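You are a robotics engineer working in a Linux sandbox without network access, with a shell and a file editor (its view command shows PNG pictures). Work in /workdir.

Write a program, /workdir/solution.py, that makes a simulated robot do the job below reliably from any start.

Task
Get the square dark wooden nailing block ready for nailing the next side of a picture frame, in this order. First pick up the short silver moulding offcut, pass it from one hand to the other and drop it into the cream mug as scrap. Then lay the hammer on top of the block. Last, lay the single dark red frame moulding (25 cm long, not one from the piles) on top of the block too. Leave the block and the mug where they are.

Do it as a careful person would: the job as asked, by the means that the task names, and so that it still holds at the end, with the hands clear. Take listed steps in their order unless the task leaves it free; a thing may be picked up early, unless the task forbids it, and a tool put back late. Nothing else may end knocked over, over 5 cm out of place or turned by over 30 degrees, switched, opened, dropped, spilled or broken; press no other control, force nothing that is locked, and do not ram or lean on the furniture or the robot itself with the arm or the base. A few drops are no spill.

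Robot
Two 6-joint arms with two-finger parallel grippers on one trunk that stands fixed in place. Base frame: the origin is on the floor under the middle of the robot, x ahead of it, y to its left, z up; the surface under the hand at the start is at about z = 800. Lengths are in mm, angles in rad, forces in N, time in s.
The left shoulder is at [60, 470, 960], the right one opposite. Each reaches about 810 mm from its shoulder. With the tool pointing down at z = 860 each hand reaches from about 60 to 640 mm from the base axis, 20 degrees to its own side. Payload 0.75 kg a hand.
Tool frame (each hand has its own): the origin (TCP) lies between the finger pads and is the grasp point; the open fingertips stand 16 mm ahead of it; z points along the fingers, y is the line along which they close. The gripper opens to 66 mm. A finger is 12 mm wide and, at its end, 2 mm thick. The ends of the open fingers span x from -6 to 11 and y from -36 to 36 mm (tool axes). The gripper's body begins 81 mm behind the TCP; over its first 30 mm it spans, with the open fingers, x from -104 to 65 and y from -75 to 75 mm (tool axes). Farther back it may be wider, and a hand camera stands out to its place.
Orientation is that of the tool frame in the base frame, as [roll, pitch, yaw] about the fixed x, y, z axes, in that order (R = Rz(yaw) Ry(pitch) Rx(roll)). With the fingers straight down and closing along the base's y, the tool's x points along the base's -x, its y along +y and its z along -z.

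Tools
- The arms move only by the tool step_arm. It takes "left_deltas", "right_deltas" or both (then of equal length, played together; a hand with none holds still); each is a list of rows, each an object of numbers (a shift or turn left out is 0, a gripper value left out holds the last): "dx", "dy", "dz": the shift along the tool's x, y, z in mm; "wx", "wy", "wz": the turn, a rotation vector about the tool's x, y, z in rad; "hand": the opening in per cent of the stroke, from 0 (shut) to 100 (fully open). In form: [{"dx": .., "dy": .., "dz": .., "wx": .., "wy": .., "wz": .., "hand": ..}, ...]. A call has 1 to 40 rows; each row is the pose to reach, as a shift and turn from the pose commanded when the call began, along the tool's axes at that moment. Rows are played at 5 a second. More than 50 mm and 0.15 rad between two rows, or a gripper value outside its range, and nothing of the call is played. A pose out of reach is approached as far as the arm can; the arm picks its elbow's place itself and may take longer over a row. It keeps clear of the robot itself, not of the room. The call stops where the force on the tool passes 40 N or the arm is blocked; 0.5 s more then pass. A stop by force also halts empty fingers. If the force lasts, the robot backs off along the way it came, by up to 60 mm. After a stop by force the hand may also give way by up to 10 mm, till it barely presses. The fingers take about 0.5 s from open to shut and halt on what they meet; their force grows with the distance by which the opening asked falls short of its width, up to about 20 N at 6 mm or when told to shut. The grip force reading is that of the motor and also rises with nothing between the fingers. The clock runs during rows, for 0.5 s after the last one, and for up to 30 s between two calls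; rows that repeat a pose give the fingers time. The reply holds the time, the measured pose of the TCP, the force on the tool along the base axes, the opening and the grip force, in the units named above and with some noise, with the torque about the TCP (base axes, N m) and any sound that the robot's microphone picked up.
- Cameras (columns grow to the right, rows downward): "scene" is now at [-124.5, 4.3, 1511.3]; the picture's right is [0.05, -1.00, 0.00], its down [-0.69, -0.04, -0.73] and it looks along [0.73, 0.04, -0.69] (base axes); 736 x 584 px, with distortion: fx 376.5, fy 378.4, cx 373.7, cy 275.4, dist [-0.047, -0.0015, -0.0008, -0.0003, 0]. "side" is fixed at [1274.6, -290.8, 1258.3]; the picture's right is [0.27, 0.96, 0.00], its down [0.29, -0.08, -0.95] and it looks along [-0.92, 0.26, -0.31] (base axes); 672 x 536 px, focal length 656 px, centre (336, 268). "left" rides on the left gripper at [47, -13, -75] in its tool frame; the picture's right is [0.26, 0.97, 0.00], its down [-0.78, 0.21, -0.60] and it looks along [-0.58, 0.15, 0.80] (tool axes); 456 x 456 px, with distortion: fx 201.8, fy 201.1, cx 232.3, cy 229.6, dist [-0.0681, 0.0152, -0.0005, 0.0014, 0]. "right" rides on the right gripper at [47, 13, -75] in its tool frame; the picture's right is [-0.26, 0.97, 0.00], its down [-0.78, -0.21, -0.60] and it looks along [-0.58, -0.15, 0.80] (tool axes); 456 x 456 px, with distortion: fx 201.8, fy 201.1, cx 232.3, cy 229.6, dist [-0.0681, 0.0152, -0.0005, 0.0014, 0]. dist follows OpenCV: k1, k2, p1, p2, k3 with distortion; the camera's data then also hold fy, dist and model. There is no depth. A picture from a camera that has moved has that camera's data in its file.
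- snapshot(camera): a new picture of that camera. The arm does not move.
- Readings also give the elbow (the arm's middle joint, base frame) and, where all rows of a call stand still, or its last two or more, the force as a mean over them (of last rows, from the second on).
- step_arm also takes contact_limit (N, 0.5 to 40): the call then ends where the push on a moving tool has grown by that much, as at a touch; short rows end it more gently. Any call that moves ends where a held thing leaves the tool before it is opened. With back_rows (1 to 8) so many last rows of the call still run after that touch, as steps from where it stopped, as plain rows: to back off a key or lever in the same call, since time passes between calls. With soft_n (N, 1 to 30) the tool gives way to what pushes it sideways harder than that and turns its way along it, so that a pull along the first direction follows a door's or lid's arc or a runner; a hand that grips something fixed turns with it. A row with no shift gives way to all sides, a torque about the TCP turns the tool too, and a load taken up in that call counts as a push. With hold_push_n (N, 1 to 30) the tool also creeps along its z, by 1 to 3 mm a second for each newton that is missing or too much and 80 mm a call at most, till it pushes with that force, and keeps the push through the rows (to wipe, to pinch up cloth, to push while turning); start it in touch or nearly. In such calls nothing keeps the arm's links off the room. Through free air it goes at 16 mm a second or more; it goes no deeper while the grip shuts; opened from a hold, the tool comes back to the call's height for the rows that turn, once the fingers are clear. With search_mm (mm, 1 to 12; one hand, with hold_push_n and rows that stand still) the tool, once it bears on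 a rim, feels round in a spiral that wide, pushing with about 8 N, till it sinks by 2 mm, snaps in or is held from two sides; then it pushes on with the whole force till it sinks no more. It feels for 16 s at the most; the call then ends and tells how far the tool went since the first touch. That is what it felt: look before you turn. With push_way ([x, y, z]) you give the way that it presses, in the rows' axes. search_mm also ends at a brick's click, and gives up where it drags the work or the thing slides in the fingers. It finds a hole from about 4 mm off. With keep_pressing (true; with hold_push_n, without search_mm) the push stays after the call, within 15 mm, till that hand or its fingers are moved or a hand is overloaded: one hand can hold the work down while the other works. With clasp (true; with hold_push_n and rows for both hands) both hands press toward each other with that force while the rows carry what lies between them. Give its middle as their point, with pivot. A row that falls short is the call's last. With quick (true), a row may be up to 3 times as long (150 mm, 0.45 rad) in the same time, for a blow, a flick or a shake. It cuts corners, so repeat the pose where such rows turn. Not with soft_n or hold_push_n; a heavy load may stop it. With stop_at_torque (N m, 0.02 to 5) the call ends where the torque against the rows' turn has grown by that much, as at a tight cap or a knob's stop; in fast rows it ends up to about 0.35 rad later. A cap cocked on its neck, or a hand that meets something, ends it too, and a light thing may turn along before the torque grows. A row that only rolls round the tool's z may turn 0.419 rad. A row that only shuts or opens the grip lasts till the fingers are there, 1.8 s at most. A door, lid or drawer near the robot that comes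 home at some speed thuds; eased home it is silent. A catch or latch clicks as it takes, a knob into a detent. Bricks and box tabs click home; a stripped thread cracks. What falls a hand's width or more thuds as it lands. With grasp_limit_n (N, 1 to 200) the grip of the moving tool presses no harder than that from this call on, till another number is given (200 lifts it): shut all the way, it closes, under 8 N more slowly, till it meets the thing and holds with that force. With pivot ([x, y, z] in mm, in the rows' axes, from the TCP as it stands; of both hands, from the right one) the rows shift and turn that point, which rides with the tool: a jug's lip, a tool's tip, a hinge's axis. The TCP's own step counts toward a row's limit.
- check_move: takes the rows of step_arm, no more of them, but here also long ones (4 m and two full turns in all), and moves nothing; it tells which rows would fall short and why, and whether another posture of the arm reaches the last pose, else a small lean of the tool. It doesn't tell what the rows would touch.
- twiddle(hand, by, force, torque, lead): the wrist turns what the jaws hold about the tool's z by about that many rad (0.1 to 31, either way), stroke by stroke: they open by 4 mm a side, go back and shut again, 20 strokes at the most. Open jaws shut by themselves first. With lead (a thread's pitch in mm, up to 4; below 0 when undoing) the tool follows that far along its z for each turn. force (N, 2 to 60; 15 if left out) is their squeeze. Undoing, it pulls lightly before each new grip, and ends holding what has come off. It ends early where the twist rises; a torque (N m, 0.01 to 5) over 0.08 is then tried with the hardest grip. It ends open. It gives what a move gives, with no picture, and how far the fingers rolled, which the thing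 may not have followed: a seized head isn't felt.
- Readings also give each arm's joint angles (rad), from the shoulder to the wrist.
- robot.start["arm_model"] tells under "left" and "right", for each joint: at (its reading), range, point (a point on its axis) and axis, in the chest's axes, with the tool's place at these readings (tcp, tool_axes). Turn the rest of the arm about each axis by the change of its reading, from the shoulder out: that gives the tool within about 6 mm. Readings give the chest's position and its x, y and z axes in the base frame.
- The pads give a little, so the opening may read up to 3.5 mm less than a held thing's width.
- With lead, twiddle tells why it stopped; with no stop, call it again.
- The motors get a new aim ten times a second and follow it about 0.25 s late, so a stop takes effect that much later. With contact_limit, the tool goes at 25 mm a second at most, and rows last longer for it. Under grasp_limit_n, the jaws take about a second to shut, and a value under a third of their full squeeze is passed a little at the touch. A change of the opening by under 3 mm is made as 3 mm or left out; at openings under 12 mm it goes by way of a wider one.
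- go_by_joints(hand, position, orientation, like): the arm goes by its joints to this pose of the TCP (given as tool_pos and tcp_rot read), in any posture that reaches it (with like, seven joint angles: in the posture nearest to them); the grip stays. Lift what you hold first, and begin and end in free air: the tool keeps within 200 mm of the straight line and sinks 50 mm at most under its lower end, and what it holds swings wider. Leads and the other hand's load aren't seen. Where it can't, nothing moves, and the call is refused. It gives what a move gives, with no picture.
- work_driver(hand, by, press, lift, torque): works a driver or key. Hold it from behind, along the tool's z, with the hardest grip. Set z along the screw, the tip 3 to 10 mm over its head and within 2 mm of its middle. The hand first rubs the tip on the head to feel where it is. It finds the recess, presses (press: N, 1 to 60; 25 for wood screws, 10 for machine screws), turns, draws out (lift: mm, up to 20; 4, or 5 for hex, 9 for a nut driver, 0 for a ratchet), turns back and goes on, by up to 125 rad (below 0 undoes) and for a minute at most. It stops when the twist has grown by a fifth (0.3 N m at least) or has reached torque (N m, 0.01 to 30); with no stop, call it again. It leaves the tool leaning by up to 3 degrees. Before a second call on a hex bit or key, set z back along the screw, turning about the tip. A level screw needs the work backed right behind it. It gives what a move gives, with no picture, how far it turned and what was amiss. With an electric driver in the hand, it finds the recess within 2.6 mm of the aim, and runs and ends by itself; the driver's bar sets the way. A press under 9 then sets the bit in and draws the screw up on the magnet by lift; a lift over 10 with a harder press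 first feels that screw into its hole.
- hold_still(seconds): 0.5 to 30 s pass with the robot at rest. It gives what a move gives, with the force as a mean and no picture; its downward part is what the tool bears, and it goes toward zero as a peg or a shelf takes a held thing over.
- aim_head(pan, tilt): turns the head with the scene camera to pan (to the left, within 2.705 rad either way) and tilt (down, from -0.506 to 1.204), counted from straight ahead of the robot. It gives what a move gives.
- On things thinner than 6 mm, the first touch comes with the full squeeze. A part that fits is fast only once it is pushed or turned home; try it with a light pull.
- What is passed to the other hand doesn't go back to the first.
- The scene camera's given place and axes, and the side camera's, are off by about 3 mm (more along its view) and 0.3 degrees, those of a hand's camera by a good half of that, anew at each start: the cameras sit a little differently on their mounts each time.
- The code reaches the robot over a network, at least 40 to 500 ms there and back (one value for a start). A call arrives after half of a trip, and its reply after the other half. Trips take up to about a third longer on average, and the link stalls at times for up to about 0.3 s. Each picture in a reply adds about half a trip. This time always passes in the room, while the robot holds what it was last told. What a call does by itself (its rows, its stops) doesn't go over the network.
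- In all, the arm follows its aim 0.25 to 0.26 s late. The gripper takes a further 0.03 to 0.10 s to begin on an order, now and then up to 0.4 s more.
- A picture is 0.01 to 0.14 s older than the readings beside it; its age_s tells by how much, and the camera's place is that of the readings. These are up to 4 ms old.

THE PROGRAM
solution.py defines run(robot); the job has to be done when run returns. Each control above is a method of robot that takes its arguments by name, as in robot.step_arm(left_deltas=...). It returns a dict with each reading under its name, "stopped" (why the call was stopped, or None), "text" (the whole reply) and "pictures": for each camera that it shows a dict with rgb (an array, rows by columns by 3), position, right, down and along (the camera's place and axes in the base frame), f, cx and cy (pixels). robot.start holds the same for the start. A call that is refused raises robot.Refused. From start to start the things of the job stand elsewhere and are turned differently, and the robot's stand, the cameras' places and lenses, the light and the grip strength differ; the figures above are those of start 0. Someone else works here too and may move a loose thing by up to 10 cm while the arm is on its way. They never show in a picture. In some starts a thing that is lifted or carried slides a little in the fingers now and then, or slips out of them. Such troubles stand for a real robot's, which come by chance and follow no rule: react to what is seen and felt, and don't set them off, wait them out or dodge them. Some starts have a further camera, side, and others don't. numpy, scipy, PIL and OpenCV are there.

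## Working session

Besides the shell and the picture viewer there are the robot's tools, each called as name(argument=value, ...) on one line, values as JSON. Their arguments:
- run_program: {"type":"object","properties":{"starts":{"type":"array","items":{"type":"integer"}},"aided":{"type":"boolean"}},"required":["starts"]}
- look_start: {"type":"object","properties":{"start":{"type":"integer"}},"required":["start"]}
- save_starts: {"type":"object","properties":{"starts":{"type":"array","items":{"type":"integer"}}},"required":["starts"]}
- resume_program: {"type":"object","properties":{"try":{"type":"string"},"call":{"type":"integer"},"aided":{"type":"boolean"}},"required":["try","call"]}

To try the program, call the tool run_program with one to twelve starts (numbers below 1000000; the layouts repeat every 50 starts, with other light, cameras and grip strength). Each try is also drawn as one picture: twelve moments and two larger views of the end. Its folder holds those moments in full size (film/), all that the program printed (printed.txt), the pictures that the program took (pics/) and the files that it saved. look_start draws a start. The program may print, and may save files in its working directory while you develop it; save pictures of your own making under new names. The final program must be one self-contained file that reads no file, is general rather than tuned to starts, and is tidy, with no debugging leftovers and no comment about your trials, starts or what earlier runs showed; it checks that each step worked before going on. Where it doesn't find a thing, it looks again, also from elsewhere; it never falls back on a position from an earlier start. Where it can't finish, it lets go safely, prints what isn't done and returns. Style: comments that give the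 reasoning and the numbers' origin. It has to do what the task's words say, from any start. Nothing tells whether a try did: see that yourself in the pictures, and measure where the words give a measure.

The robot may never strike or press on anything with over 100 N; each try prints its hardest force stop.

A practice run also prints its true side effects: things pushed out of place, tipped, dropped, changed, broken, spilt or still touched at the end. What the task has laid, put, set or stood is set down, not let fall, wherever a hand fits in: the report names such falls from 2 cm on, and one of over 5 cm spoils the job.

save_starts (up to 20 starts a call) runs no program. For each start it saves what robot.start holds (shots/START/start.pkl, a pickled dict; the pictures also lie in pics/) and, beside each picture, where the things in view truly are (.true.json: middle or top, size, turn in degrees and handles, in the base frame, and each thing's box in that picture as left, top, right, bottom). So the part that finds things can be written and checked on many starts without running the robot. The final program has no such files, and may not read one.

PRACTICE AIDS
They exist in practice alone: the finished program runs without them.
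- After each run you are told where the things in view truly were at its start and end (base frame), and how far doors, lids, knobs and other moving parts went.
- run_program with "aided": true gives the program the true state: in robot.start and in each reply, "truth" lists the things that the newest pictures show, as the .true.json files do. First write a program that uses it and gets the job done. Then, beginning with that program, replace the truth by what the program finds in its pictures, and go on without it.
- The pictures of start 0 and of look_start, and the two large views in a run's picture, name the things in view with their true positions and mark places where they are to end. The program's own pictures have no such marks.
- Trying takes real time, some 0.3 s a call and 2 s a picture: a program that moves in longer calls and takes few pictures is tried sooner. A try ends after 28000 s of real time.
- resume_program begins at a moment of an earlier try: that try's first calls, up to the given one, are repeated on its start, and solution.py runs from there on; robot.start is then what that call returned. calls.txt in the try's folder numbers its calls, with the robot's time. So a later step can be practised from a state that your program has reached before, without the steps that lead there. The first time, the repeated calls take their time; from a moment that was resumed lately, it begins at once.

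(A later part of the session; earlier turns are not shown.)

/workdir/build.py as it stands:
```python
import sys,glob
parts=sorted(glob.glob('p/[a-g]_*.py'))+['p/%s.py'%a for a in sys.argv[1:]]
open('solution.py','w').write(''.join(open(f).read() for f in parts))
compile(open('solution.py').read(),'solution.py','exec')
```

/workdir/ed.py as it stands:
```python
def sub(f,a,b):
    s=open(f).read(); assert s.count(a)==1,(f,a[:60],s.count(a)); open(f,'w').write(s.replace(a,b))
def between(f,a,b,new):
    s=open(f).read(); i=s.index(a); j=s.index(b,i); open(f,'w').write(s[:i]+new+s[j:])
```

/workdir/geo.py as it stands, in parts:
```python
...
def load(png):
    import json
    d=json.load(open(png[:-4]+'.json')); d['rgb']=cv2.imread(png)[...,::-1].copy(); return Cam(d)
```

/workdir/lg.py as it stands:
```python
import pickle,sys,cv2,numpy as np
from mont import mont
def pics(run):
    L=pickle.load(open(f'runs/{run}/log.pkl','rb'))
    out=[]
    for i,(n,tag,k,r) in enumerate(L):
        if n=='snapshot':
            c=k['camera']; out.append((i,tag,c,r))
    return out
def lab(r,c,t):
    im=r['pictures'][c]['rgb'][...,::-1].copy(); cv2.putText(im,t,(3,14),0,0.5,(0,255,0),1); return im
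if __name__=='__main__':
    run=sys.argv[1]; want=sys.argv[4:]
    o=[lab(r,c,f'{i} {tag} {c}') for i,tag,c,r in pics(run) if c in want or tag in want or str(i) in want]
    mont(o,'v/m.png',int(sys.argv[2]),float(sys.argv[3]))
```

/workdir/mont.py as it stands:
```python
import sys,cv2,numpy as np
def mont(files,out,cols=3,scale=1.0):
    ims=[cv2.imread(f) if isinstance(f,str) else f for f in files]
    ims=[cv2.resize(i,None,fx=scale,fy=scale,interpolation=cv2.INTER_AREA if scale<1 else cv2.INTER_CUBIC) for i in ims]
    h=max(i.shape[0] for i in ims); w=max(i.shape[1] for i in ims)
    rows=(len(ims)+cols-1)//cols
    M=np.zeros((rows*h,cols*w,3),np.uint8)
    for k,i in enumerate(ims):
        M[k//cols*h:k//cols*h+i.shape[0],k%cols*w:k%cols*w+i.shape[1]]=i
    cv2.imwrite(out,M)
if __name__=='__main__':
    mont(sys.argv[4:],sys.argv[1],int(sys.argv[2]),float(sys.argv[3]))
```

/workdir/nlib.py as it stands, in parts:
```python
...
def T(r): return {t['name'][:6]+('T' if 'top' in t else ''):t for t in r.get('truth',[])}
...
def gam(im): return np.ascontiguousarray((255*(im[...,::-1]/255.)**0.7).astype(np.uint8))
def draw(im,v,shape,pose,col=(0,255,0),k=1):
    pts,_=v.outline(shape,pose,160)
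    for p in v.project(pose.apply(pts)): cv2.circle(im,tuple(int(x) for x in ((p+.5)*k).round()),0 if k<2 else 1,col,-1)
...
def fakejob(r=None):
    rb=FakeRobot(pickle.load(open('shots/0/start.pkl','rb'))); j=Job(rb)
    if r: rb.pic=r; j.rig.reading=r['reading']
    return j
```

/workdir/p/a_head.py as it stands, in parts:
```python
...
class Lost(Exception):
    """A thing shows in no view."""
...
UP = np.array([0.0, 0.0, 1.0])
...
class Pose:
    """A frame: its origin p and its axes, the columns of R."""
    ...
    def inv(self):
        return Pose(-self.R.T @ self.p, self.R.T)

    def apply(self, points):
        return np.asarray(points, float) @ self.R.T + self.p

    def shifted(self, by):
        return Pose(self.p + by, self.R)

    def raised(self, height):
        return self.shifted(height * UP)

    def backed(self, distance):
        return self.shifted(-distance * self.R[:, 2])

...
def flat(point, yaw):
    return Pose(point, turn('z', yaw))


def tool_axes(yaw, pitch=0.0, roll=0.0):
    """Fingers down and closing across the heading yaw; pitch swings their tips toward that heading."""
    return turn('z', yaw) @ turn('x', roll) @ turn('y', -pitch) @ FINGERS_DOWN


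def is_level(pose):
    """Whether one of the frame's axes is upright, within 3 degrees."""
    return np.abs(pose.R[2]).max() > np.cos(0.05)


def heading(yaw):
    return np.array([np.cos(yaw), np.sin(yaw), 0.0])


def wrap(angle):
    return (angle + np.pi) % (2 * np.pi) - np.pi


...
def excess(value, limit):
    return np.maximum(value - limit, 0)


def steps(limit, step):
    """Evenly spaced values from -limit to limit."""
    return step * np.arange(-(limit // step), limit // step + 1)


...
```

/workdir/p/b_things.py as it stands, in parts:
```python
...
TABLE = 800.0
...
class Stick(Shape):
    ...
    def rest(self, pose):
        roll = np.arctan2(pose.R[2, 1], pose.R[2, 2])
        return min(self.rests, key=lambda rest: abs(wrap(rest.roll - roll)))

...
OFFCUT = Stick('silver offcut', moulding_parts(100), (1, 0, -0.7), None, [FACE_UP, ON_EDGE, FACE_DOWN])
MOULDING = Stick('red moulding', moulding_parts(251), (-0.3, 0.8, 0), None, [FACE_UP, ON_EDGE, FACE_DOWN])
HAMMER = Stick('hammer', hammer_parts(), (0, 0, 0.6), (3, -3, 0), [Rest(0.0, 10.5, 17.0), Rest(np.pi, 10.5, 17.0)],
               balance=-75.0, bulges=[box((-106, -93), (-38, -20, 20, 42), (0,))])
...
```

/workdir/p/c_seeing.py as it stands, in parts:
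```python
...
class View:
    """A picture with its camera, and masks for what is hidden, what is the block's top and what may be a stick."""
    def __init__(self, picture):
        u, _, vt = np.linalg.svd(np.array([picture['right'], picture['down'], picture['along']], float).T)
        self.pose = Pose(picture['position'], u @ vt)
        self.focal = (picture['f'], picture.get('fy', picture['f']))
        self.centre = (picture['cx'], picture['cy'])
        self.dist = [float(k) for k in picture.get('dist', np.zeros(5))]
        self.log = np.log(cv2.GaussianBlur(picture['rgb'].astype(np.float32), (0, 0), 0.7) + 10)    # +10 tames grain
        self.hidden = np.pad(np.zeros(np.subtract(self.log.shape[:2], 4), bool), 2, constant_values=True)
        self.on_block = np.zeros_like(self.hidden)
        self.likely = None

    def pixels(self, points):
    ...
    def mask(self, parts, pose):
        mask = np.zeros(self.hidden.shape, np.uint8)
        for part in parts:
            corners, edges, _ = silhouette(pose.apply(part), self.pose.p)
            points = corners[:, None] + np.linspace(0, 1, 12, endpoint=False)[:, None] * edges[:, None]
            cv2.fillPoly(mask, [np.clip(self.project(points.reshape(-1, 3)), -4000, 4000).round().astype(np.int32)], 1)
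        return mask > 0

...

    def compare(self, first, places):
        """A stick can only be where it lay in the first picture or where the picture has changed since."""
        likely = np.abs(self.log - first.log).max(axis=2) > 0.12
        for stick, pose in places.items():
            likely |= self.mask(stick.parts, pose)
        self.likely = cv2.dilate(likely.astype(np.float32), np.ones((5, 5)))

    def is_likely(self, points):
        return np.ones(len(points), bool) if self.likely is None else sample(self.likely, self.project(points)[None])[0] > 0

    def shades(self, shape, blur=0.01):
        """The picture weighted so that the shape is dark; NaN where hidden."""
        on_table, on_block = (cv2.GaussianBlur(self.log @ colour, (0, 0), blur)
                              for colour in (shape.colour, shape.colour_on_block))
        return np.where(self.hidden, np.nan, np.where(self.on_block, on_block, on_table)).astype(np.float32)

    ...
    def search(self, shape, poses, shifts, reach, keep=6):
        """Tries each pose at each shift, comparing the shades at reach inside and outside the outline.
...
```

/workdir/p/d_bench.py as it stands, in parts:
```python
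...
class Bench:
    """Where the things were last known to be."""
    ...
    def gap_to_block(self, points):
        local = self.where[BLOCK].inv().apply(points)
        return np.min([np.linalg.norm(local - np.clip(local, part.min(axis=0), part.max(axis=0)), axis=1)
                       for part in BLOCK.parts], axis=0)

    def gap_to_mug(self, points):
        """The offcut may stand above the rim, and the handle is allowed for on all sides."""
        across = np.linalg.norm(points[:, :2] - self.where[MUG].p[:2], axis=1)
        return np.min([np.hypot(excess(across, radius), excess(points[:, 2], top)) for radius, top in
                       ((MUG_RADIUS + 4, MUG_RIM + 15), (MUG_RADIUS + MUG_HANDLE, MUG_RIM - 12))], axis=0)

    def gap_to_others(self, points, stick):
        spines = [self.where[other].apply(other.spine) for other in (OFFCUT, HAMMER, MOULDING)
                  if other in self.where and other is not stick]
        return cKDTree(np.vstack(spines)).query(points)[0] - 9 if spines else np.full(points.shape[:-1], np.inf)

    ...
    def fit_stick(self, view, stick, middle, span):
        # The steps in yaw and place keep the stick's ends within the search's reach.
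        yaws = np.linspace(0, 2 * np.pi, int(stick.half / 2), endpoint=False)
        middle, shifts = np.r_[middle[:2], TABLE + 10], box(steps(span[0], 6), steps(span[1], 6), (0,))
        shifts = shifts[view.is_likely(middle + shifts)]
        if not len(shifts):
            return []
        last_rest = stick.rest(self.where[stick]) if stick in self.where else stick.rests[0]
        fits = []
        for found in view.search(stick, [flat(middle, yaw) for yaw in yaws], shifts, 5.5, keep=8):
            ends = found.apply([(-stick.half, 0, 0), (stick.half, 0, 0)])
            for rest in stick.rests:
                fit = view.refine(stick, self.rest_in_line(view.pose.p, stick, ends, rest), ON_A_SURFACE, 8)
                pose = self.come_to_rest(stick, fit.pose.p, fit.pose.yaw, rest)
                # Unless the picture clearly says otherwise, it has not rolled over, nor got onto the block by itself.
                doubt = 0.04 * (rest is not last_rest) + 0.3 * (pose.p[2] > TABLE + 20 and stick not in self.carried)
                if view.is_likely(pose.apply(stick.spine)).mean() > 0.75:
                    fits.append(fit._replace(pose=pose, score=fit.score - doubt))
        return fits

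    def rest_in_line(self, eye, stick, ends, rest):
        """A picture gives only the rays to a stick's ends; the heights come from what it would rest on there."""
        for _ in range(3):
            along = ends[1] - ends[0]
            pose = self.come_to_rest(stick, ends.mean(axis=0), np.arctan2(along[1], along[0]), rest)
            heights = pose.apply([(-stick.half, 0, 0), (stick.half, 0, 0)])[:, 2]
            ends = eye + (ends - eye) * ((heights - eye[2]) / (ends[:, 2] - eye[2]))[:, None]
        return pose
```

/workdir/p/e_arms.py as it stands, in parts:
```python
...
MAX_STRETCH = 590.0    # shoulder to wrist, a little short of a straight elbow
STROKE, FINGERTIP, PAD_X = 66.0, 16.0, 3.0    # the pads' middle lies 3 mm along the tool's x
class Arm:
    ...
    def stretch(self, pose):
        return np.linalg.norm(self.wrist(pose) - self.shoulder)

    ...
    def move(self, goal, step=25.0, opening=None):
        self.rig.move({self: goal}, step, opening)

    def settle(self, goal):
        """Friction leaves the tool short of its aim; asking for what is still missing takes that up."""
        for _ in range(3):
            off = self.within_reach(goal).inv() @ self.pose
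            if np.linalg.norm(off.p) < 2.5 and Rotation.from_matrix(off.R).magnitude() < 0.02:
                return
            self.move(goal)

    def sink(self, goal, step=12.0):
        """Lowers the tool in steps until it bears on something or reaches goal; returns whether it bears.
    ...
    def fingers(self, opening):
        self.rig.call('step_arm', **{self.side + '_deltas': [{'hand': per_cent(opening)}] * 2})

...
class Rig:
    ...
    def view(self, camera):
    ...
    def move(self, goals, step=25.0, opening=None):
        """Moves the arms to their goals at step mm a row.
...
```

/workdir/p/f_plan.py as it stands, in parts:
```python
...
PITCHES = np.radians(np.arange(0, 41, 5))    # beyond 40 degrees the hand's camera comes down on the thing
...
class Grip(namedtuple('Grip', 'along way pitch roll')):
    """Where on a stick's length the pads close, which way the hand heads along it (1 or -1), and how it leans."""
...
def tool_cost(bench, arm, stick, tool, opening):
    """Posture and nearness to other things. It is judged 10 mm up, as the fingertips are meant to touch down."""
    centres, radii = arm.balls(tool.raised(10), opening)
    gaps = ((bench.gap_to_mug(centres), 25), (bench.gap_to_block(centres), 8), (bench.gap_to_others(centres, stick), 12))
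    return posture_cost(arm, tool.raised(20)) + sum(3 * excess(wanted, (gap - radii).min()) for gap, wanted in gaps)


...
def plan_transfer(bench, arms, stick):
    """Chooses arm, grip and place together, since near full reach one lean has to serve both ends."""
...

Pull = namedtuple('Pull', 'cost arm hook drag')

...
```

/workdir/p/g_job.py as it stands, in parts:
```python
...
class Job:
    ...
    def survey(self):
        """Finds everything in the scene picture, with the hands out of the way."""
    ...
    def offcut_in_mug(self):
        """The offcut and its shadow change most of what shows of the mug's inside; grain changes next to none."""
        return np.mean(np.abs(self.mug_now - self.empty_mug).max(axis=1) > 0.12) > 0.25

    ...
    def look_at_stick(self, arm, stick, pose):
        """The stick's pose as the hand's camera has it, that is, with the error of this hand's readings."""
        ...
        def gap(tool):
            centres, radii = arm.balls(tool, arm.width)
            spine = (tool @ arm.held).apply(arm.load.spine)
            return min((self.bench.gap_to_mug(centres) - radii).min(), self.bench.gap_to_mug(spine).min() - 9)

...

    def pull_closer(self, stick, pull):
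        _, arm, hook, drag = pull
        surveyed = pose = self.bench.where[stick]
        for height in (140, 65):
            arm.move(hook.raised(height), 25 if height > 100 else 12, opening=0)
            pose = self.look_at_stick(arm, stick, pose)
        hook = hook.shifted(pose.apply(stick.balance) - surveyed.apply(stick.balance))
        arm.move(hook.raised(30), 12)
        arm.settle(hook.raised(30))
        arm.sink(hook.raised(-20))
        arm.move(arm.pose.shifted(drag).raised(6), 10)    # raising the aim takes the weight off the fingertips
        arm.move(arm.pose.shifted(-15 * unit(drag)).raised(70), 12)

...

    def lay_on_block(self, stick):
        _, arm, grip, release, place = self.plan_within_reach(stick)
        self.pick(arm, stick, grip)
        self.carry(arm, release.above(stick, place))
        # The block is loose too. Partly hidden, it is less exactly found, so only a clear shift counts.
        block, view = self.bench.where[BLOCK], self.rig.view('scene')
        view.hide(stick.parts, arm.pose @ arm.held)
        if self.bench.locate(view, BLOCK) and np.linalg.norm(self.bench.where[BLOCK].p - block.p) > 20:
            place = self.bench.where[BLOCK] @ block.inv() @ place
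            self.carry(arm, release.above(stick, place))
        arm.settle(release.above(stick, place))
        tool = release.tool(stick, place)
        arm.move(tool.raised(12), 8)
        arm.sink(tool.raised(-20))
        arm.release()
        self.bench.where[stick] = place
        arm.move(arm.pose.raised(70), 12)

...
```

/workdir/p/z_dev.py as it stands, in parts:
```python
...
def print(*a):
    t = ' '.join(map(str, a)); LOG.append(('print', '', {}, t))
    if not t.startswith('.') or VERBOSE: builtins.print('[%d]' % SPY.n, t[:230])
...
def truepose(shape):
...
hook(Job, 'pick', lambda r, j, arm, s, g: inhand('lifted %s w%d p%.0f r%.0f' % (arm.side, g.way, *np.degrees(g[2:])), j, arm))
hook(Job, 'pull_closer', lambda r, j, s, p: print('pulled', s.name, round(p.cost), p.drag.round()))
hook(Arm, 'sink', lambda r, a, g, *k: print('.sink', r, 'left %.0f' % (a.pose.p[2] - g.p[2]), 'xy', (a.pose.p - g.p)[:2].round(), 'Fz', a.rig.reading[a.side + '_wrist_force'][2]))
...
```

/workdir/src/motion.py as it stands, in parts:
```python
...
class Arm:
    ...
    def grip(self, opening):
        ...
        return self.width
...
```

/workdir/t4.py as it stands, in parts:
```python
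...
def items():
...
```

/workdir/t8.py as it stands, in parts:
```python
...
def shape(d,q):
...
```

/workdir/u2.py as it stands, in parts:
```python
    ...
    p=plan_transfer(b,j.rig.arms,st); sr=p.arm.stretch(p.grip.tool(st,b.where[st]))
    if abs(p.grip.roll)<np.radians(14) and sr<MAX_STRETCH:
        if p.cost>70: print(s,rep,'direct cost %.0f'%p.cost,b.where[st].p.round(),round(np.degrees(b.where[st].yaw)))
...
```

```bash
cd /workdir && python - <<'E'
from ed import *
s=open('p/f_plan.py').read(); s=s[:s.index("Pull = namedtuple")]
s+='''Pull = namedtuple('Pull', 'cost arm tool opening drag')


def plan_pull(bench, arms, stick):
    """How to draw a far stick closer over the table: gripped anywhere, or else hooked with shut fingers."""
    pose = bench.where[stick]
    spine, balance = pose.apply(stick.spine), pose.apply(stick.balance)
    arm = min(arms, key=lambda arm: np.linalg.norm(balance - arm.shoulder))
    x, y, _ = balance - arm.shoulder
    azimuth = np.arctan2(y, x)
    holds = [(30 * abs(roll) + 0.05 * abs(along), Grip(along, way, PITCHES[-1], roll).tool(stick, pose), stick.opening)
             for along, way, roll in product(steps(80, 20), (1, -1), np.radians(steps(24, 8)))
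             if stick is not HAMMER or along > stick.balance[0]]
    # A hook needs room beside the stick, and far from its balance it would only turn it.
    tips = (spine + 32 * heading(azimuth)) * (1, 1, 0) + (TABLE + 5) * UP
    holds += [(20 + 0.5 * np.linalg.norm(tip - balance), Pose(tip, tool_axes(azimuth, PITCHES[-1])).backed(FINGERTIP), 0)
              for tip in tips[cKDTree(spine).query(tips)[0] > 20]]
    _, tool, opening = min(holds, key=lambda hold: hold[0] + tool_cost(bench, arm, stick, *hold[1:]))
    pulls = []
    for swerve, length in product(steps(0.6, 0.3), (70, 100, 130)):
        drag = -length * heading(azimuth + swerve)
        swept = np.vstack([spine + share * drag for share in (0.33, 0.67, 1)])
        gaps = bench.gap_to_mug(swept), bench.gap_to_block(swept), bench.gap_to_others(swept, stick)
        cost = tool_cost(bench, arm, stick, tool.shifted(drag), opening) + sum(2 * excess(30, gap.min()) for gap in gaps)
        pulls.append(Pull(cost + 0.3 * excess(np.hypot(x + drag[0], y + drag[1]), 540), arm, tool, opening, drag))
    return min(pulls, key=lambda pull: pull.cost)
'''
open('p/f_plan.py','w').write(s)
between('p/g_job.py','    def pull_closer','    def lay_on_block','''    def pull_closer(self, stick):
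        _, arm, tool, opening, drag = plan_pull(self.bench, self.rig.arms, stick)
        surveyed = pose = self.bench.where[stick]
        for height in (140, 60):
            arm.move((pose @ surveyed.inv() @ tool).raised(height), 25 if height > 100 else 12, opening)
            pose = self.look_at_stick(arm, stick, pose)
        tool = pose @ surveyed.inv() @ tool
        arm.move(tool.raised(25), 12)
        arm.settle(tool.raised(25))
        arm.sink(tool.raised(-20))
        arm.fingers(0)
        arm.move(arm.pose.shifted(drag).raised(6), 10)    # raising the aim takes the weight off the fingertips
        arm.fingers(opening)
        arm.move(arm.pose.backed(-8).raised(70), 12)

    def plan_within_reach(self, stick):
        """A hand that leans far sideways for reach holds badly, so what lies that far out is first drawn closer."""
        for pulls_left in (2, 1, 0):
            plan, pose = plan_transfer(self.bench, self.rig.arms, stick), self.bench.where[stick]
            mild = plan.grip._replace(roll=np.clip(plan.grip.roll, -0.2, 0.2))
            if plan.arm.stretch(mild.tool(stick, pose)) < MAX_STRETCH or not pulls_left or not is_level(pose):
                return plan
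            self.pull_closer(stick)
            self.survey()
            self.found = None

''')
sub('p/z_dev.py',"lambda r, j, s, p: print('pulled', s.name, round(p.cost), p.drag.round())","lambda r, j, s: print('pulled', s.name)")
s=open('u2.py').read()
s=s.replace("if abs(p.grip.roll)<np.radians(14) and sr<MAX_STRETCH:","if p.arm.stretch(p.grip._replace(roll=np.clip(p.grip.roll,-.2,.2)).tool(st,b.where[st]))<MAX_STRETCH:").replace("u.hook","u.tool").replace("'hook',","'open',u.opening,")
open('u2.py','w').write(s)
E
python u2.py
cat > u3.py <<'E'
# replay all logged surveys
from nlib import *
for d in sorted(glob.glob('runs/'+sys.argv[1])):
    L=pickle.load(open(d+'/log.pkl','rb')); j=fakejob(); j.withdraw=lambda:None; n=0; j.rig.call=lambda *a,**k:None
    def la(s): raise Lost(s.name)
    j.look_around=la
    for name,tag,k,r in L:
        if name not in('print','start'): n+=1
        if name=='snapshot' and tag=='survey':
            j.robot=j.rig.robot; j.rig.robot.pic=r; j.rig.reading=r['reading']; t0=time.process_time(); Q=[]
            _b=best_of
            def best_of(f,_b=_b):
                f=_b(f); Q.append(f); return f
            j.survey(); best_of=_b; j.passed=True; j.bench.carried|={HAMMER,MOULDING,OFFCUT}; TR=T(r); o=[]
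            for s in (OFFCUT,HAMMER,MOULDING):
                t=truepose(s,TR)
                if s is OFFCUT and j.offcut_in_mug(): continue
                if s not in j.found: o.append(s.name+' MISSING'); continue
                p=j.bench.where[s]; q=[f for f in Q if f.pose is p][0]; e=t.inv().apply(p.apply(s.balance))-s.balance
                if q.quality<.93 or np.abs(e).max()>12: o.append('%s %s y%.0f r%.0f q%.2f/%.1f'%(s.name[:3],e.round(),np.degrees(wrap(p.yaw-t.yaw)),np.degrees(s.rest(p).roll),q.quality,q.seen))
            if o: print(d[5:],n,*o,'%.1fs'%(time.process_time()-t0),flush=True)
E
python u3.py '00[78]*'
```

```text
1 2 [ 663. -302.] yaw  -78 cost  53 w1 r 16 str 581 | pull   4 open 46.0 [ 2. -3.] str 566 [-127.   27.] | then  30 r  0
3 0 [ 650. -239.] yaw  -78 cost  62 w1 r 20 str 583 | pull   4 open 46.0 [ 2. -2.] str 582 [-92. -92.] | then  28 r  0
5 1 direct cost 134 [ 562. -197.  810.] 7
8 2 [ 765. -167.] yaw  -23 cost 123 w1 r 24 str 594 | pull  17 open 46.0 [-62.  -3.] str 596 [-115.  -60.] | then  25 r  0
9 1 [ 734. -168.] yaw  -24 cost  65 w1 r 16 str 587 | pull   9 open 46.0 [-62.  -3.] str 571 [-114.  -63.] | then  25 r  0
15 0 [ 650. -170.] yaw  -84 cost 126 w-1 r-24 str 578 | pull  10 open 46.0 [ 2. -2.] str 584 [-109.  -70.] | then  59 r  0
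15 1 [ 735. -125.] yaw -101 cost 554 w-1 r-24 str 665 | pull  44 open 46.0 [82. -3.] str 591 [-111.  -68.] | then  85 r-12
15 2 [ 728. -119.] yaw  -68 cost 610 w1 r 24 str 684 | pull  29 open 0 [-4. 15.] str 642 [-109.  -71.] | then  77 r 24
19 1 direct cost 88 [ 630. -317.  810.] -9
19 2 [ 758. -299.] yaw  -39 cost  56 w1 r 16 str 583 | pull  12 open 46.0 [-62.  -2.] str 581 [ -78. -104.] | then  22 r  0
29 1 [ 670. -289.] yaw  -71 cost  53 w1 r 16 str 583 | pull   4 open 46.0 [-2. -3.] str 580 [ -69. -110.] | then  27 r  0
29 2 [ 688. -217.] yaw  -68 cost 153 w1 r 24 str 600 | pull  24 open 0 [-73.  16.] str 569 [ -60. -115.] | then  34 r  4
32 1 [ 647. -228.] yaw  -72 cost  76 w1 r 24 str 573 | pull   4 open 46.0 [ 2. -3.] str 573 [-127.  -27.] | then  48 r -4
32 2 [ 663. -269.] yaw  -80 cost  78 w1 r 24 str 582 | pull   4 open 46.0 [ 2. -3.] str 566 [-129.  -18.] | then  43 r  0
37 0 direct cost 86 [ 685. -235.  810.] -29Traceback (most recent call last):
  File "/workdir/u3.py", line 19, in <module>
    p=j.bench.where[s]; q=[f for f in Q if f.pose is p][0]; e=t.inv().apply(p.apply(s.balance))-s.balance
                          ~~~~~~~~~~~~~~~~~~~~~~~~~~~~~^^^
IndexError: list index out of range
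```

```bash
cd /workdir && cat > u3.py <<'E'
# replay all logged surveys
from nlib import *
import nlib
Q=[]; _b=nlib.best_of
def bo(f):
    f=_b(f); Q.append(f); return f
nlib.best_of=bo
for d in sorted(glob.glob('runs/'+sys.argv[1])):
    L=pickle.load(open(d+'/log.pkl','rb')); j=fakejob(); j.withdraw=lambda:None; n=0; j.rig.call=lambda *a,**k:None
    def la(s): raise Lost(s.name)
    j.look_around=la
    for name,tag,k,r in L:
        if name not in('print','start'): n+=1
        if name=='snapshot' and tag=='survey':
            j.rig.robot.pic=r; j.rig.reading=r['reading']; t0=time.process_time(); del Q[:]
            j.survey(); j.passed=True; j.bench.carried|={HAMMER,MOULDING,OFFCUT}; TR=T(r); o=[]
            for s in (OFFCUT,HAMMER,MOULDING):
                t=truepose(s,TR)
                if s is OFFCUT and j.offcut_in_mug(): continue
                if s not in j.found: o.append(s.name+' MISSING'); continue
                p=j.bench.where[s]; q=[f for f in Q if f.pose is p][0]; e=t.inv().apply(p.apply(s.balance))-s.balance
                if q.quality<.93 or np.abs(e).max()>12: o.append('%s %s y%.0f r%.0f q%.2f/%.1f'%(s.name[:3],e.round(),np.degrees(wrap(p.yaw-t.yaw)),np.degrees(s.rest(p).roll),q.quality,q.seen))
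            if o: print(d[5:],n,*o,'%.1fs'%(time.process_time()-t0),flush=True)
E
python u3.py '00[78]*'
```

```text
007_start0 78 hammer MISSING red [3. 5. 0.] y0 r0 q0.93/1.0 1.5s
007_start0 113 hammer MISSING 1.5s
007_start0 145 hammer MISSING 1.8s
007_start5 80 hammer MISSING 1.7s
007_start5 107 ham [ 7. -2.  0.] y3 r0 q0.77/0.8 red [391. 238. -30.] y77 r0 q0.86/1.0 2.0s
008_start0 78 ham [10.  2. -4.] y-1 r0 q0.88/0.8 1.4s
008_start0 107 ham [10.  2. -4.] y-1 r0 q0.92/0.8 red [24. -4.  6.] y-1 r90 q0.91/0.7 1.7s
008_start11 100 ham [13. -4. -4.] y0 r0 q0.95/0.8 1.4s
008_start11 131 ham [14. -3. -4.] y-0 r0 q0.93/0.8 1.6s
008_start15 121 ham [-20.  -0.   0.] y4 r0 q0.58/0.8 1.9s
008_start15 159 hammer MISSING red moulding MISSING 2.2s
008_start15 173 hammer MISSING red [-128. -740.  -30.] y-0 r0 q0.74/1.0 2.6s
008_start15 187 ham [ 276. -218.  -30.] y69 r0 q0.72/1.0 red [-374. -201.  -24.] y-109 r90 q0.96/1.0 2.7s
008_start15 198 hammer MISSING red moulding MISSING 2.4s
008_start15 212 ham [ 278. -213.  -30.] y69 r0 q0.72/1.0 red [-374. -202.  -24.] y-109 r90 q0.96/1.0 2.8s
008_start15 226 ham [ 278. -213.  -30.] y68 r0 q0.72/1.0 red [-374. -202.  -24.] y-109 r90 q0.95/1.0 2.8s
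008_start15 237 ham [ 276. -218.  -30.] y68 r0 q0.72/1.0 red [-374. -202.  -24.] y-109 r90 q0.96/1.0 2.8s
008_start17 122 hammer MISSING 1.5s
008_start17 130 hammer MISSING 1.6s
008_start17 139 ham [282. 405. -30.] y-76 r0 q0.76/1.0 2.8s
008_start17 144 ham [280. 409. -30.] y-75 r0 q0.73/1.0 2.8s
008_start3 74 ham [21. -0. -4.] y-1 r0 q0.85/0.9 1.6s
008_start3 103 ham [ 8. -1. -0.] y-0 r0 q0.68/0.8 1.6s
008_start3 117 hammer MISSING 2.4s
008_start3 128 ham [-213. -530.  -30.] y93 r180 q0.74/1.0 2.1s
008_start3 133 ham [-213. -530.  -30.] y93 r180 q0.74/1.0 2.2s
008_start3 142 ham [-213. -530.  -30.] y93 r180 q0.74/1.0 2.0s
008_start37 88 ham [13.  7. -4.] y-3 r0 q0.85/0.9 1.6s
008_start37 117 ham [13.  7. -4.] y-2 r0 q0.86/0.8 red [-20.  -2.   6.] y-0 r90 q0.99/0.8 2.1s
008_start4 93 hammer MISSING 1.3s
008_start4 123 hammer MISSING red moulding MISSING 1.4s
```

```bash
cd /workdir && cat > u4.py <<'E'
from nlib import *
o=[]
for run,ns in (('007_start0',(113,)),('008_start15',(159,187)),('008_start17',(122,)),('008_start4',(123,)),('008_start3',(128,))):
    L=pickle.load(open(f'runs/{run}/log.pkl','rb')); n=0; first=None
    for name,tag,k,r in L:
        if name not in('print','start'): n+=1
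        if name=='snapshot' and tag=='survey':
            v=View(r['pictures']['scene'])
            if first is None: first=v; f=r
            if n in ns:
                print(run,n,r['reading']['head pan, tilt'],f['reading']['head pan, tilt'],(v.pose.p-first.pose.p).round(2),np.degrees(Rotation.from_matrix(v.pose.R.T@first.pose.R).as_rotvec()).round(2))
                d=np.abs(v.log-first.log).max(2); im=np.clip(d*1000,0,255).astype(np.uint8)[130:450,60:680]
                o.append(cv2.cvtColor(im,cv2.COLOR_GRAY2BGR))
mont(o,'v/m.png',3,1.0)
E
python u4.py
```

```text
007_start0 113 [0.0, 0.798] [0.0, 0.798] [0. 0. 0.] [0. 0. 0.]
008_start15 159 [0.0, 0.798] [0.0, 0.798] [ 0.  -0.1  0. ] [ 0.02 -0.02 -0.02]
008_start15 187 [-0.002, 0.799] [0.0, 0.798] [-0.1 -0.1 -0.1] [ 0.11 -0.04 -0.05]
008_start17 122 [0.002, 0.799] [0.002, 0.799] [0. 0. 0.] [0. 0. 0.]
008_start4 123 [0.0, 0.798] [0.0, 0.798] [0. 0. 0.] [0. 0. 0.]
008_start3 128 [0.0, 0.799] [0.002, 0.798] [ 0.  -0.1  0. ] [ 0.02 -0.04 -0.05]
```

View /workdir/v/m.png

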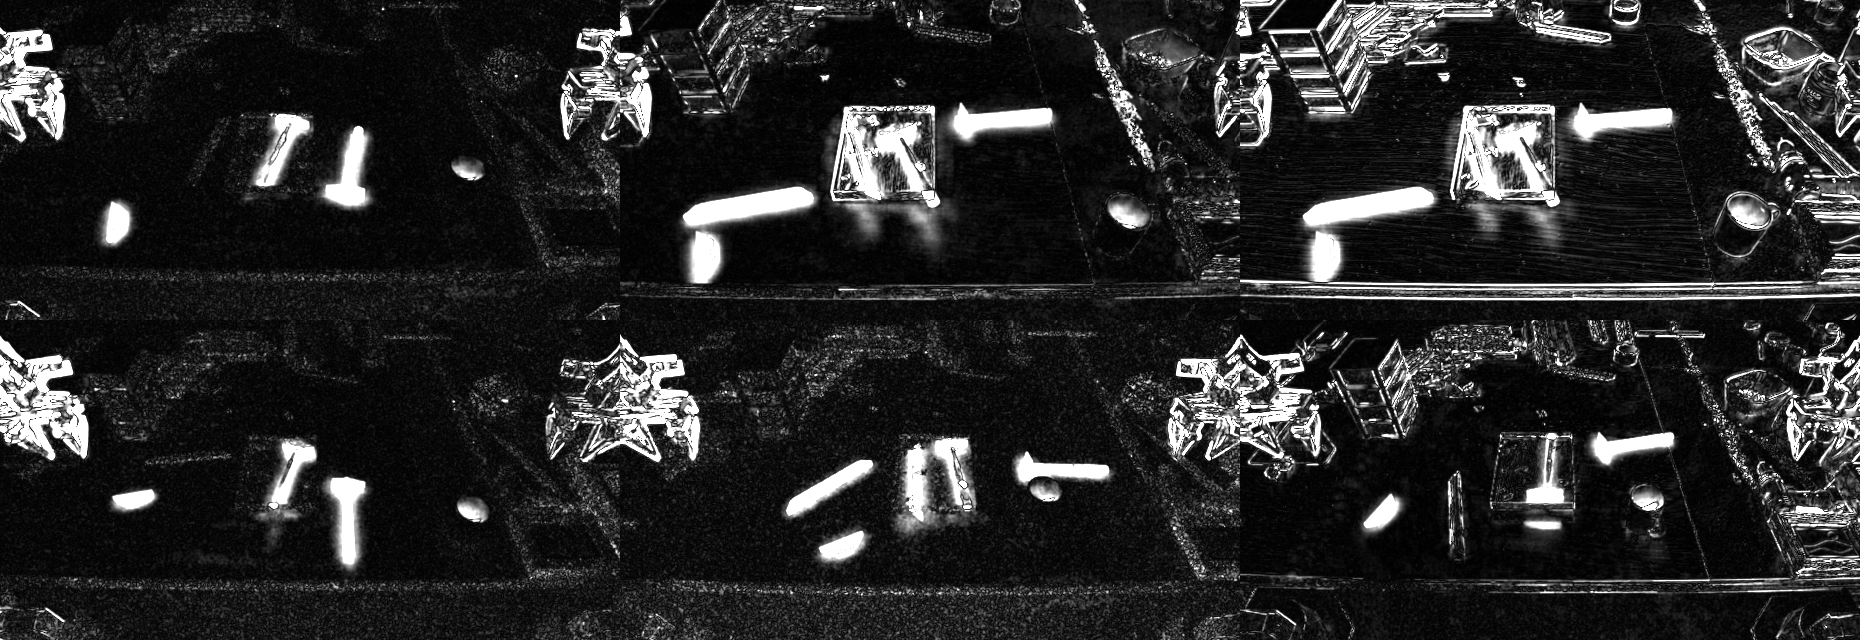

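```bash
cd /workdir && python - <<'E'
from ed import *
between('p/c_seeing.py','    def compare(','    def is_likely','''    def compare(self, first, places):
        """A stick can only be where it lay in the first picture or where the picture has changed since.

        The head comes back to its aim within a pixel, so a shade counts as new only if no neighbour had it.
        """
        around = np.ones((3, 3))
        change = np.maximum(self.log - cv2.dilate(first.log, around), cv2.erode(first.log, around) - self.log)
        self.change = np.clip(change.max(axis=2), 0, 0.2)
        likely = (self.change > 0.08) & ~self.hidden
        for stick, pose in places.items():
            likely |= self.mask(stick.parts, pose)
        self.likely = cv2.dilate(likely.astype(np.float32), np.ones((7, 7)))

''')
sub('p/c_seeing.py',"        self.likely = None\n","        self.change, self.likely = 0, None\n")
between('p/c_seeing.py','        on_table, on_block = (cv2','        return np.where(self.hidden','''        on_table = cv2.GaussianBlur(self.log @ shape.colour, (0, 0), blur)
        on_block = cv2.GaussianBlur(self.log @ shape.colour_on_block - KCH * self.change, (0, 0), blur)
''')
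sub('p/d_bench.py','''        for found in view.search(stick, [flat(middle, yaw) for yaw in yaws], shifts, 5.5, keep=8):
''','''        poses = [flat(middle, yaw) for yaw in yaws]
        starts = view.search(stick, poses, shifts, 5.5, keep=8)
        if stick in self.where:    # a faint outline near its last place must not be crowded out by stark ones
            near = shifts[np.linalg.norm((middle + shifts - self.where[stick].p)[:, :2], axis=1) < 110]
            starts += view.search(stick, poses, near, 5.5, keep=4) if len(near) else []
        for found in starts:
''')
s=open('u3.py').read()
s=s.replace("Q=[];","nlib.KCH=float(sys.argv[2]); Q=[];").replace("            j.survey();","""            for s in (HAMMER,MOULDING):
                t=truepose(s,T(r))
                if j.first and t is not None and np.linalg.norm(t.p-j.first[1][s].p)>120: j.bench.where[s]=flat(t.p+(20,-15,0),t.yaw+.2)
            j.survey();""")
open('u3.py','w').write(s)
E
python u3.py '00[78]*' 0 > v/a.txt & python u3.py '00[78]*' 1 > v/b.txt; wait; cat v/a.txt; echo; cat v/b.txt
```

```text
007_start0 78 ham [ 7. -4.  0.] y1 r180 q0.92/0.8 red [3. 5. 0.] y0 r0 q0.93/1.0 2.0s
007_start0 113 ham [-17.  -5.  -0.] y-0 r0 q0.98/0.7 2.0s
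007_start0 145 ham [-17.  -5.   0.] y-1 r0 q0.99/0.7 2.4s
007_start5 80 ham [ 8. -4. -0.] y3 r0 q0.78/0.8 2.2s
007_start5 107 ham [ 7. -2.  0.] y3 r0 q0.77/0.8 red [-21.  -7.   6.] y-180 r90 q0.96/0.8 2.4s
008_start0 78 ham [10.  2. -4.] y-1 r0 q0.88/0.8 2.1s
008_start0 107 ham [10.  2. -4.] y-1 r0 q0.92/0.8 red [42.  3.  0.] y-179 r0 q0.91/0.7 2.4s
008_start11 100 ham [13. -4. -4.] y0 r0 q0.95/0.8 2.1s
008_start11 131 ham [14. -3. -4.] y-0 r0 q0.93/0.8 2.5s
008_start15 121 ham [-20.  -0.   0.] y4 r0 q0.58/0.8 2.2s
008_start15 159 ham [-20.  -1.   0.] y4 r0 q0.58/0.8 red [38.  4.  0.] y0 r0 q0.94/0.7 2.8s
008_start15 173 ham [-21.   0.   0.] y4 r0 q0.56/0.8 red [25.  4.  0.] y0 r0 q0.98/0.7 2.9s
008_start15 187 ham [-20.  -0.   0.] y4 r0 q0.60/0.8 red [39.  4.  0.] y0 r0 q0.93/0.7 3.1s
008_start15 198 ham [-20.  -1.   0.] y4 r0 q0.56/0.8 2.9s
008_start15 212 ham [527. 373. -30.] y-114 r0 q0.76/1.0 red [-376. -206.  -24.] y-109 r90 q0.95/1.0 3.1s
008_start15 226 ham [-20.  -1.   0.] y4 r0 q0.57/0.8 red [25.  4.  0.] y0 r0 q0.98/0.6 3.0s
008_start15 237 ham [-20.  -0.   0.] y4 r0 q0.56/0.8 red [-310.  -15.  -24.] y-109 r90 q0.95/1.0 2.9s
008_start17 122 ham [-18.  -1.  -0.] y-0 r0 q0.80/0.7 2.0s
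008_start17 130 ham [-17.  -1.  -0.] y-1 r0 q0.85/0.7 2.0s
008_start17 139 ham [-18.  -1.  -0.] y-0 r0 q0.79/0.7 2.4s
008_start17 144 ham [204. 619. -30.] y102 r0 q0.78/1.0 2.3s
008_start3 74 ham [21. -0. -4.] y-1 r0 q0.85/0.9 2.0s
008_start3 103 ham [ 8. -1. -0.] y-0 r0 q0.68/0.8 2.0s
008_start3 117 ham [176.  -1.  -0.] y176 r0 q0.75/0.6 2.3s
008_start3 128 ham [18.  6. -0.] y-4 r180 q0.76/0.9 2.2s
008_start3 133 ham [19.  6. -0.] y-4 r180 q0.77/0.9 2.3s
008_start3 142 ham [ 105. -576.  -30.] y170 r0 q0.75/1.0 2.4s
008_start37 88 ham [13.  7. -4.] y-3 r0 q0.85/0.9 2.1s
008_start37 117 ham [13.  7. -4.] y-2 r0 q0.86/0.8 red [-20.  -2.   6.] y-0 r90 q0.99/0.8 2.4s
008_start4 93 ham [-18.   0.  -0.] y-1 r0 q0.97/0.7 2.2s
008_start4 123 ham [-18.  -1.   0.] y-0 r0 q0.98/0.7 2.5s

007_start0 78 ham [ 7. -4.  0.] y1 r180 q0.91/0.8 red [3. 5. 0.] y0 r0 q0.93/1.0 2.0s
007_start0 113 ham [-17.  -5.  -0.] y-1 r0 q0.95/0.7 1.9s
007_start0 145 ham [-17.  -4.   0.] y-1 r0 q0.94/0.7 2.4s
007_start5 80 ham [ 9. -1. -0.] y5 r0 q0.70/0.8 2.1s
007_start5 107 ham [19. -2.  0.] y5 r0 q0.72/0.8 red [-21.  -7.   6.] y-180 r90 q0.98/0.8 2.4s
008_start0 78 ham [10.  3. -4.] y0 r180 q0.88/0.8 2.1s
008_start0 107 ham [10.  2. -4.] y0 r0 q0.88/0.8 red [15. -2.  6.] y179 r90 q0.98/0.8 2.4s
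008_start11 131 ham [12. -4. -4.] y1 r0 q0.94/0.8 2.5s
008_start15 121 ham [-21.   0.   0.] y-0 r0 q0.66/0.8 2.2s
008_start15 159 ham [-21.   1.   0.] y-1 r0 q0.66/0.8 red [25.  4.  0.] y0 r0 q0.99/0.7 2.7s
008_start15 173 ham [-6.  1.  0.] y-0 r0 q0.75/0.8 red [42.  4.  0.] y0 r0 q0.95/0.7 2.9s
008_start15 187 ham [-21.   0.   0.] y-0 r0 q0.68/0.8 red [25.  4.  0.] y0 r0 q0.98/0.6 3.1s
008_start15 198 ham [-21.   1.   0.] y-1 r0 q0.67/0.8 2.7s
008_start15 212 ham [527. 373. -30.] y-114 r0 q0.76/1.0 red [-376. -206.  -24.] y-109 r90 q0.95/1.0 3.0s
008_start15 226 ham [-22.   1.   0.] y-0 r0 q0.70/0.8 red [25.  4.  0.] y0 r0 q0.99/0.7 3.0s
008_start15 237 ham [-21.   2.   0.] y0 r0 q0.64/0.8 red [-310.  -15.  -24.] y-109 r90 q0.95/1.0 3.2s
008_start17 122 ham [-17.  -1.  -0.] y-0 r0 q0.82/0.7 2.1s
008_start17 130 ham [-17.  -0.  -0.] y-0 r0 q0.82/0.7 2.1s
008_start17 139 ham [-14.  -1.  -0.] y-0 r0 q0.82/0.7 2.4s
008_start17 144 ham [204. 619. -30.] y102 r0 q0.78/1.0 2.2s
008_start3 74 ham [21. -0. -4.] y-1 r0 q0.88/0.9 1.9s
008_start3 103 ham [ 9.  0. -0.] y-1 r0 q0.72/0.8 1.9s
008_start3 117 ham [175.  -4.  -0.] y177 r0 q0.79/0.6 2.2s
008_start3 128 ham [ 9.  0. -0.] y-0 r0 q0.76/0.7 2.2s
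008_start3 133 ham [16.  4. -0.] y-3 r180 q0.82/0.9 2.2s
008_start3 142 ham [ 105. -576.  -30.] y170 r0 q0.75/1.0 2.2s
008_start37 88 ham [10.  6. -4.] y-1 r0 q0.78/0.8 2.1s
008_start37 117 ham [10.  5. -4.] y-1 r0 q0.80/0.8 red [-20.  -2.   6.] y-0 r90 q0.98/0.8 2.6s
008_start4 93 ham [-18.   1.  -0.] y-1 r0 q0.86/0.7 2.0s
008_start4 123 ham [-9. -2.  0.] y-0 r0 q0.88/0.7 2.4s
```

```bash
cd /workdir && python - <<'E'
from ed import *
between('p/c_seeing.py','    def compare(','        for stick, pose in places','''    def compare(self, first, places):
        """A stick can only be where it lay in the first picture or where the picture has changed since.

        The head comes back to its aim only within a few pixels, so the first picture is shifted into line, and a
        shade counts as new only if no neighbouring pixel had it.
        """
        size, around = self.hidden.shape[::-1], np.ones((3, 3))
        (x, y), _ = cv2.phaseCorrelate(first.log.mean(axis=2), self.log.mean(axis=2), cv2.createHanningWindow(size, cv2.CV_32F))
        before = cv2.warpAffine(first.log, np.float32([[1, 0, x], [0, 1, y]]), size)
        change = np.maximum(self.log - cv2.dilate(before, around), cv2.erode(before, around) - self.log)
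        likely = (change.max(axis=2) > 0.08) & ~self.hidden
''')
sub('p/c_seeing.py',"        self.change, self.likely = 0, None\n","        self.likely = None\n")
between('p/c_seeing.py','        on_table = cv2','        return np.where(self.hidden','''        on_table, on_block = (cv2.GaussianBlur(self.log @ colour, (0, 0), blur)
                              for colour in (shape.colour, shape.colour_on_block))
''')
sub('p/d_bench.py',"        last_rest = stick.rest(self.where[stick]) if stick in self.where else stick.rests[0]\n","")
between('p/d_bench.py','                # Unless the picture clearly','        return fits\n','''                if view.is_likely(pose.apply(stick.spine)).mean() > 0.75:
                    fits.append(fit._replace(pose=pose, score=fit.score - self.doubt(stick, pose)))
''')
sub('p/d_bench.py','''    def rest_in_line(''','''    def doubt(self, stick, pose):
        """Unless a picture clearly says so, a stick has not rolled over, swung round or got onto the block unaided."""
        last = self.where.get(stick, flat(pose.p, pose.yaw))
        return (0.04 * (stick.rest(pose) is not stick.rest(last)) + 0.06 * (np.cos(pose.yaw - last.yaw) < 0)
                + 0.3 * (pose.p[2] > TABLE + 20 and stick not in self.carried))

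    def rest_in_line(''')
E
python u3.py '00[78]*' 0 | grep -v -E "^\S+ [0-9]+ ham \[ *-?[0-9]{1,2}\. +-?[0-9]\. +-?[0-9]\.\] y-?[0-9] r(0|180) q\S+ [0-9.]+s$"; python build.py z_dev
```

```text
007_start0 78 ham [ 7. -4.  0.] y1 r180 q0.92/0.8 red [3. 5. 0.] y0 r0 q0.93/1.0 1.9s
007_start5 107 ham [ 7. -2.  0.] y3 r0 q0.77/0.8 red [-21.  -7.   6.] y-180 r90 q0.96/0.8 2.6s
008_start0 107 ham [10.  2. -4.] y-1 r0 q0.92/0.8 red [8. 4. 0.] y0 r0 q0.85/0.8 2.3s
008_start15 159 ham [-20.  -1.   0.] y4 r0 q0.58/0.8 red [38.  4.  0.] y0 r0 q0.94/0.7 2.9s
008_start15 173 ham [-21.   0.   0.] y4 r0 q0.56/0.8 red [25.  4.  0.] y0 r0 q0.98/0.7 2.7s
008_start15 187 ham [-20.  -0.   0.] y4 r0 q0.60/0.8 red [39.  4.  0.] y0 r0 q0.93/0.7 2.7s
008_start15 212 ham [-20.  -0.   0.] y4 r0 q0.58/0.8 red [25.  4.  0.] y0 r0 q0.99/0.6 2.4s
008_start15 226 ham [-20.  -1.   0.] y4 r0 q0.57/0.8 red [25.  4.  0.] y0 r0 q0.98/0.6 2.4s
008_start15 237 ham [-20.  -0.   0.] y4 r0 q0.56/0.8 red [25.  4.  0.] y0 r0 q0.97/0.6 2.6s
008_start17 144 ham [204. 619. -30.] y102 r0 q0.78/1.0 2.2s
008_start37 117 ham [13.  7. -4.] y-2 r0 q0.86/0.8 red [-20.  -2.   6.] y-0 r90 q0.99/0.8 2.1s
```

```bash
cd /workdir && cat > u5.py <<'E'
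# u5.py RUN n : survey n with masks and fits
from nlib import *
import nlib
run,N=sys.argv[1],int(sys.argv[2]); V=[]
_l=Bench.locate
def lo(s,view,*a): V.append(view); return _l(s,view,*a)
Bench.locate=lo
L=pickle.load(open(f'runs/{run}/log.pkl','rb')); j=fakejob(); j.withdraw=lambda:None; n=0; j.rig.call=lambda *a,**k:None
for name,tag,k,r in L:
    if name not in('print','start'): n+=1
    if name=='snapshot' and tag=='survey' and n<=N:
        j.rig.robot.pic=r; j.rig.reading=r['reading']; j.survey(); j.passed=True; j.bench.carried|={HAMMER,MOULDING,OFFCUT}; last=r
v=V[-1]; im=cv2.resize(gam(last['pictures']['scene']['rgb']),None,fx=2,fy=2,interpolation=cv2.INTER_CUBIC)
for m,c in ((v.hidden,(255,0,0)),(v.likely>0 if v.likely is not None else v.hidden,(0,255,255))):
    cs,_=cv2.findContours(cv2.resize(m.astype(np.uint8),None,fx=2,fy=2),cv2.RETR_LIST,cv2.CHAIN_APPROX_NONE); cv2.drawContours(im,cs,-1,c,1)
for s in j.found: draw(im,v,s,j.bench.where[s],(0,255,0),2); print(s.name,j.bench.where[s].p.round())
cv2.imwrite('v/m.png',im[200:1000])
E
python u5.py 008_start17 144
```

```text
hammer [ 223. -571.  810.]
red moulding [590. 366. 809.]
```

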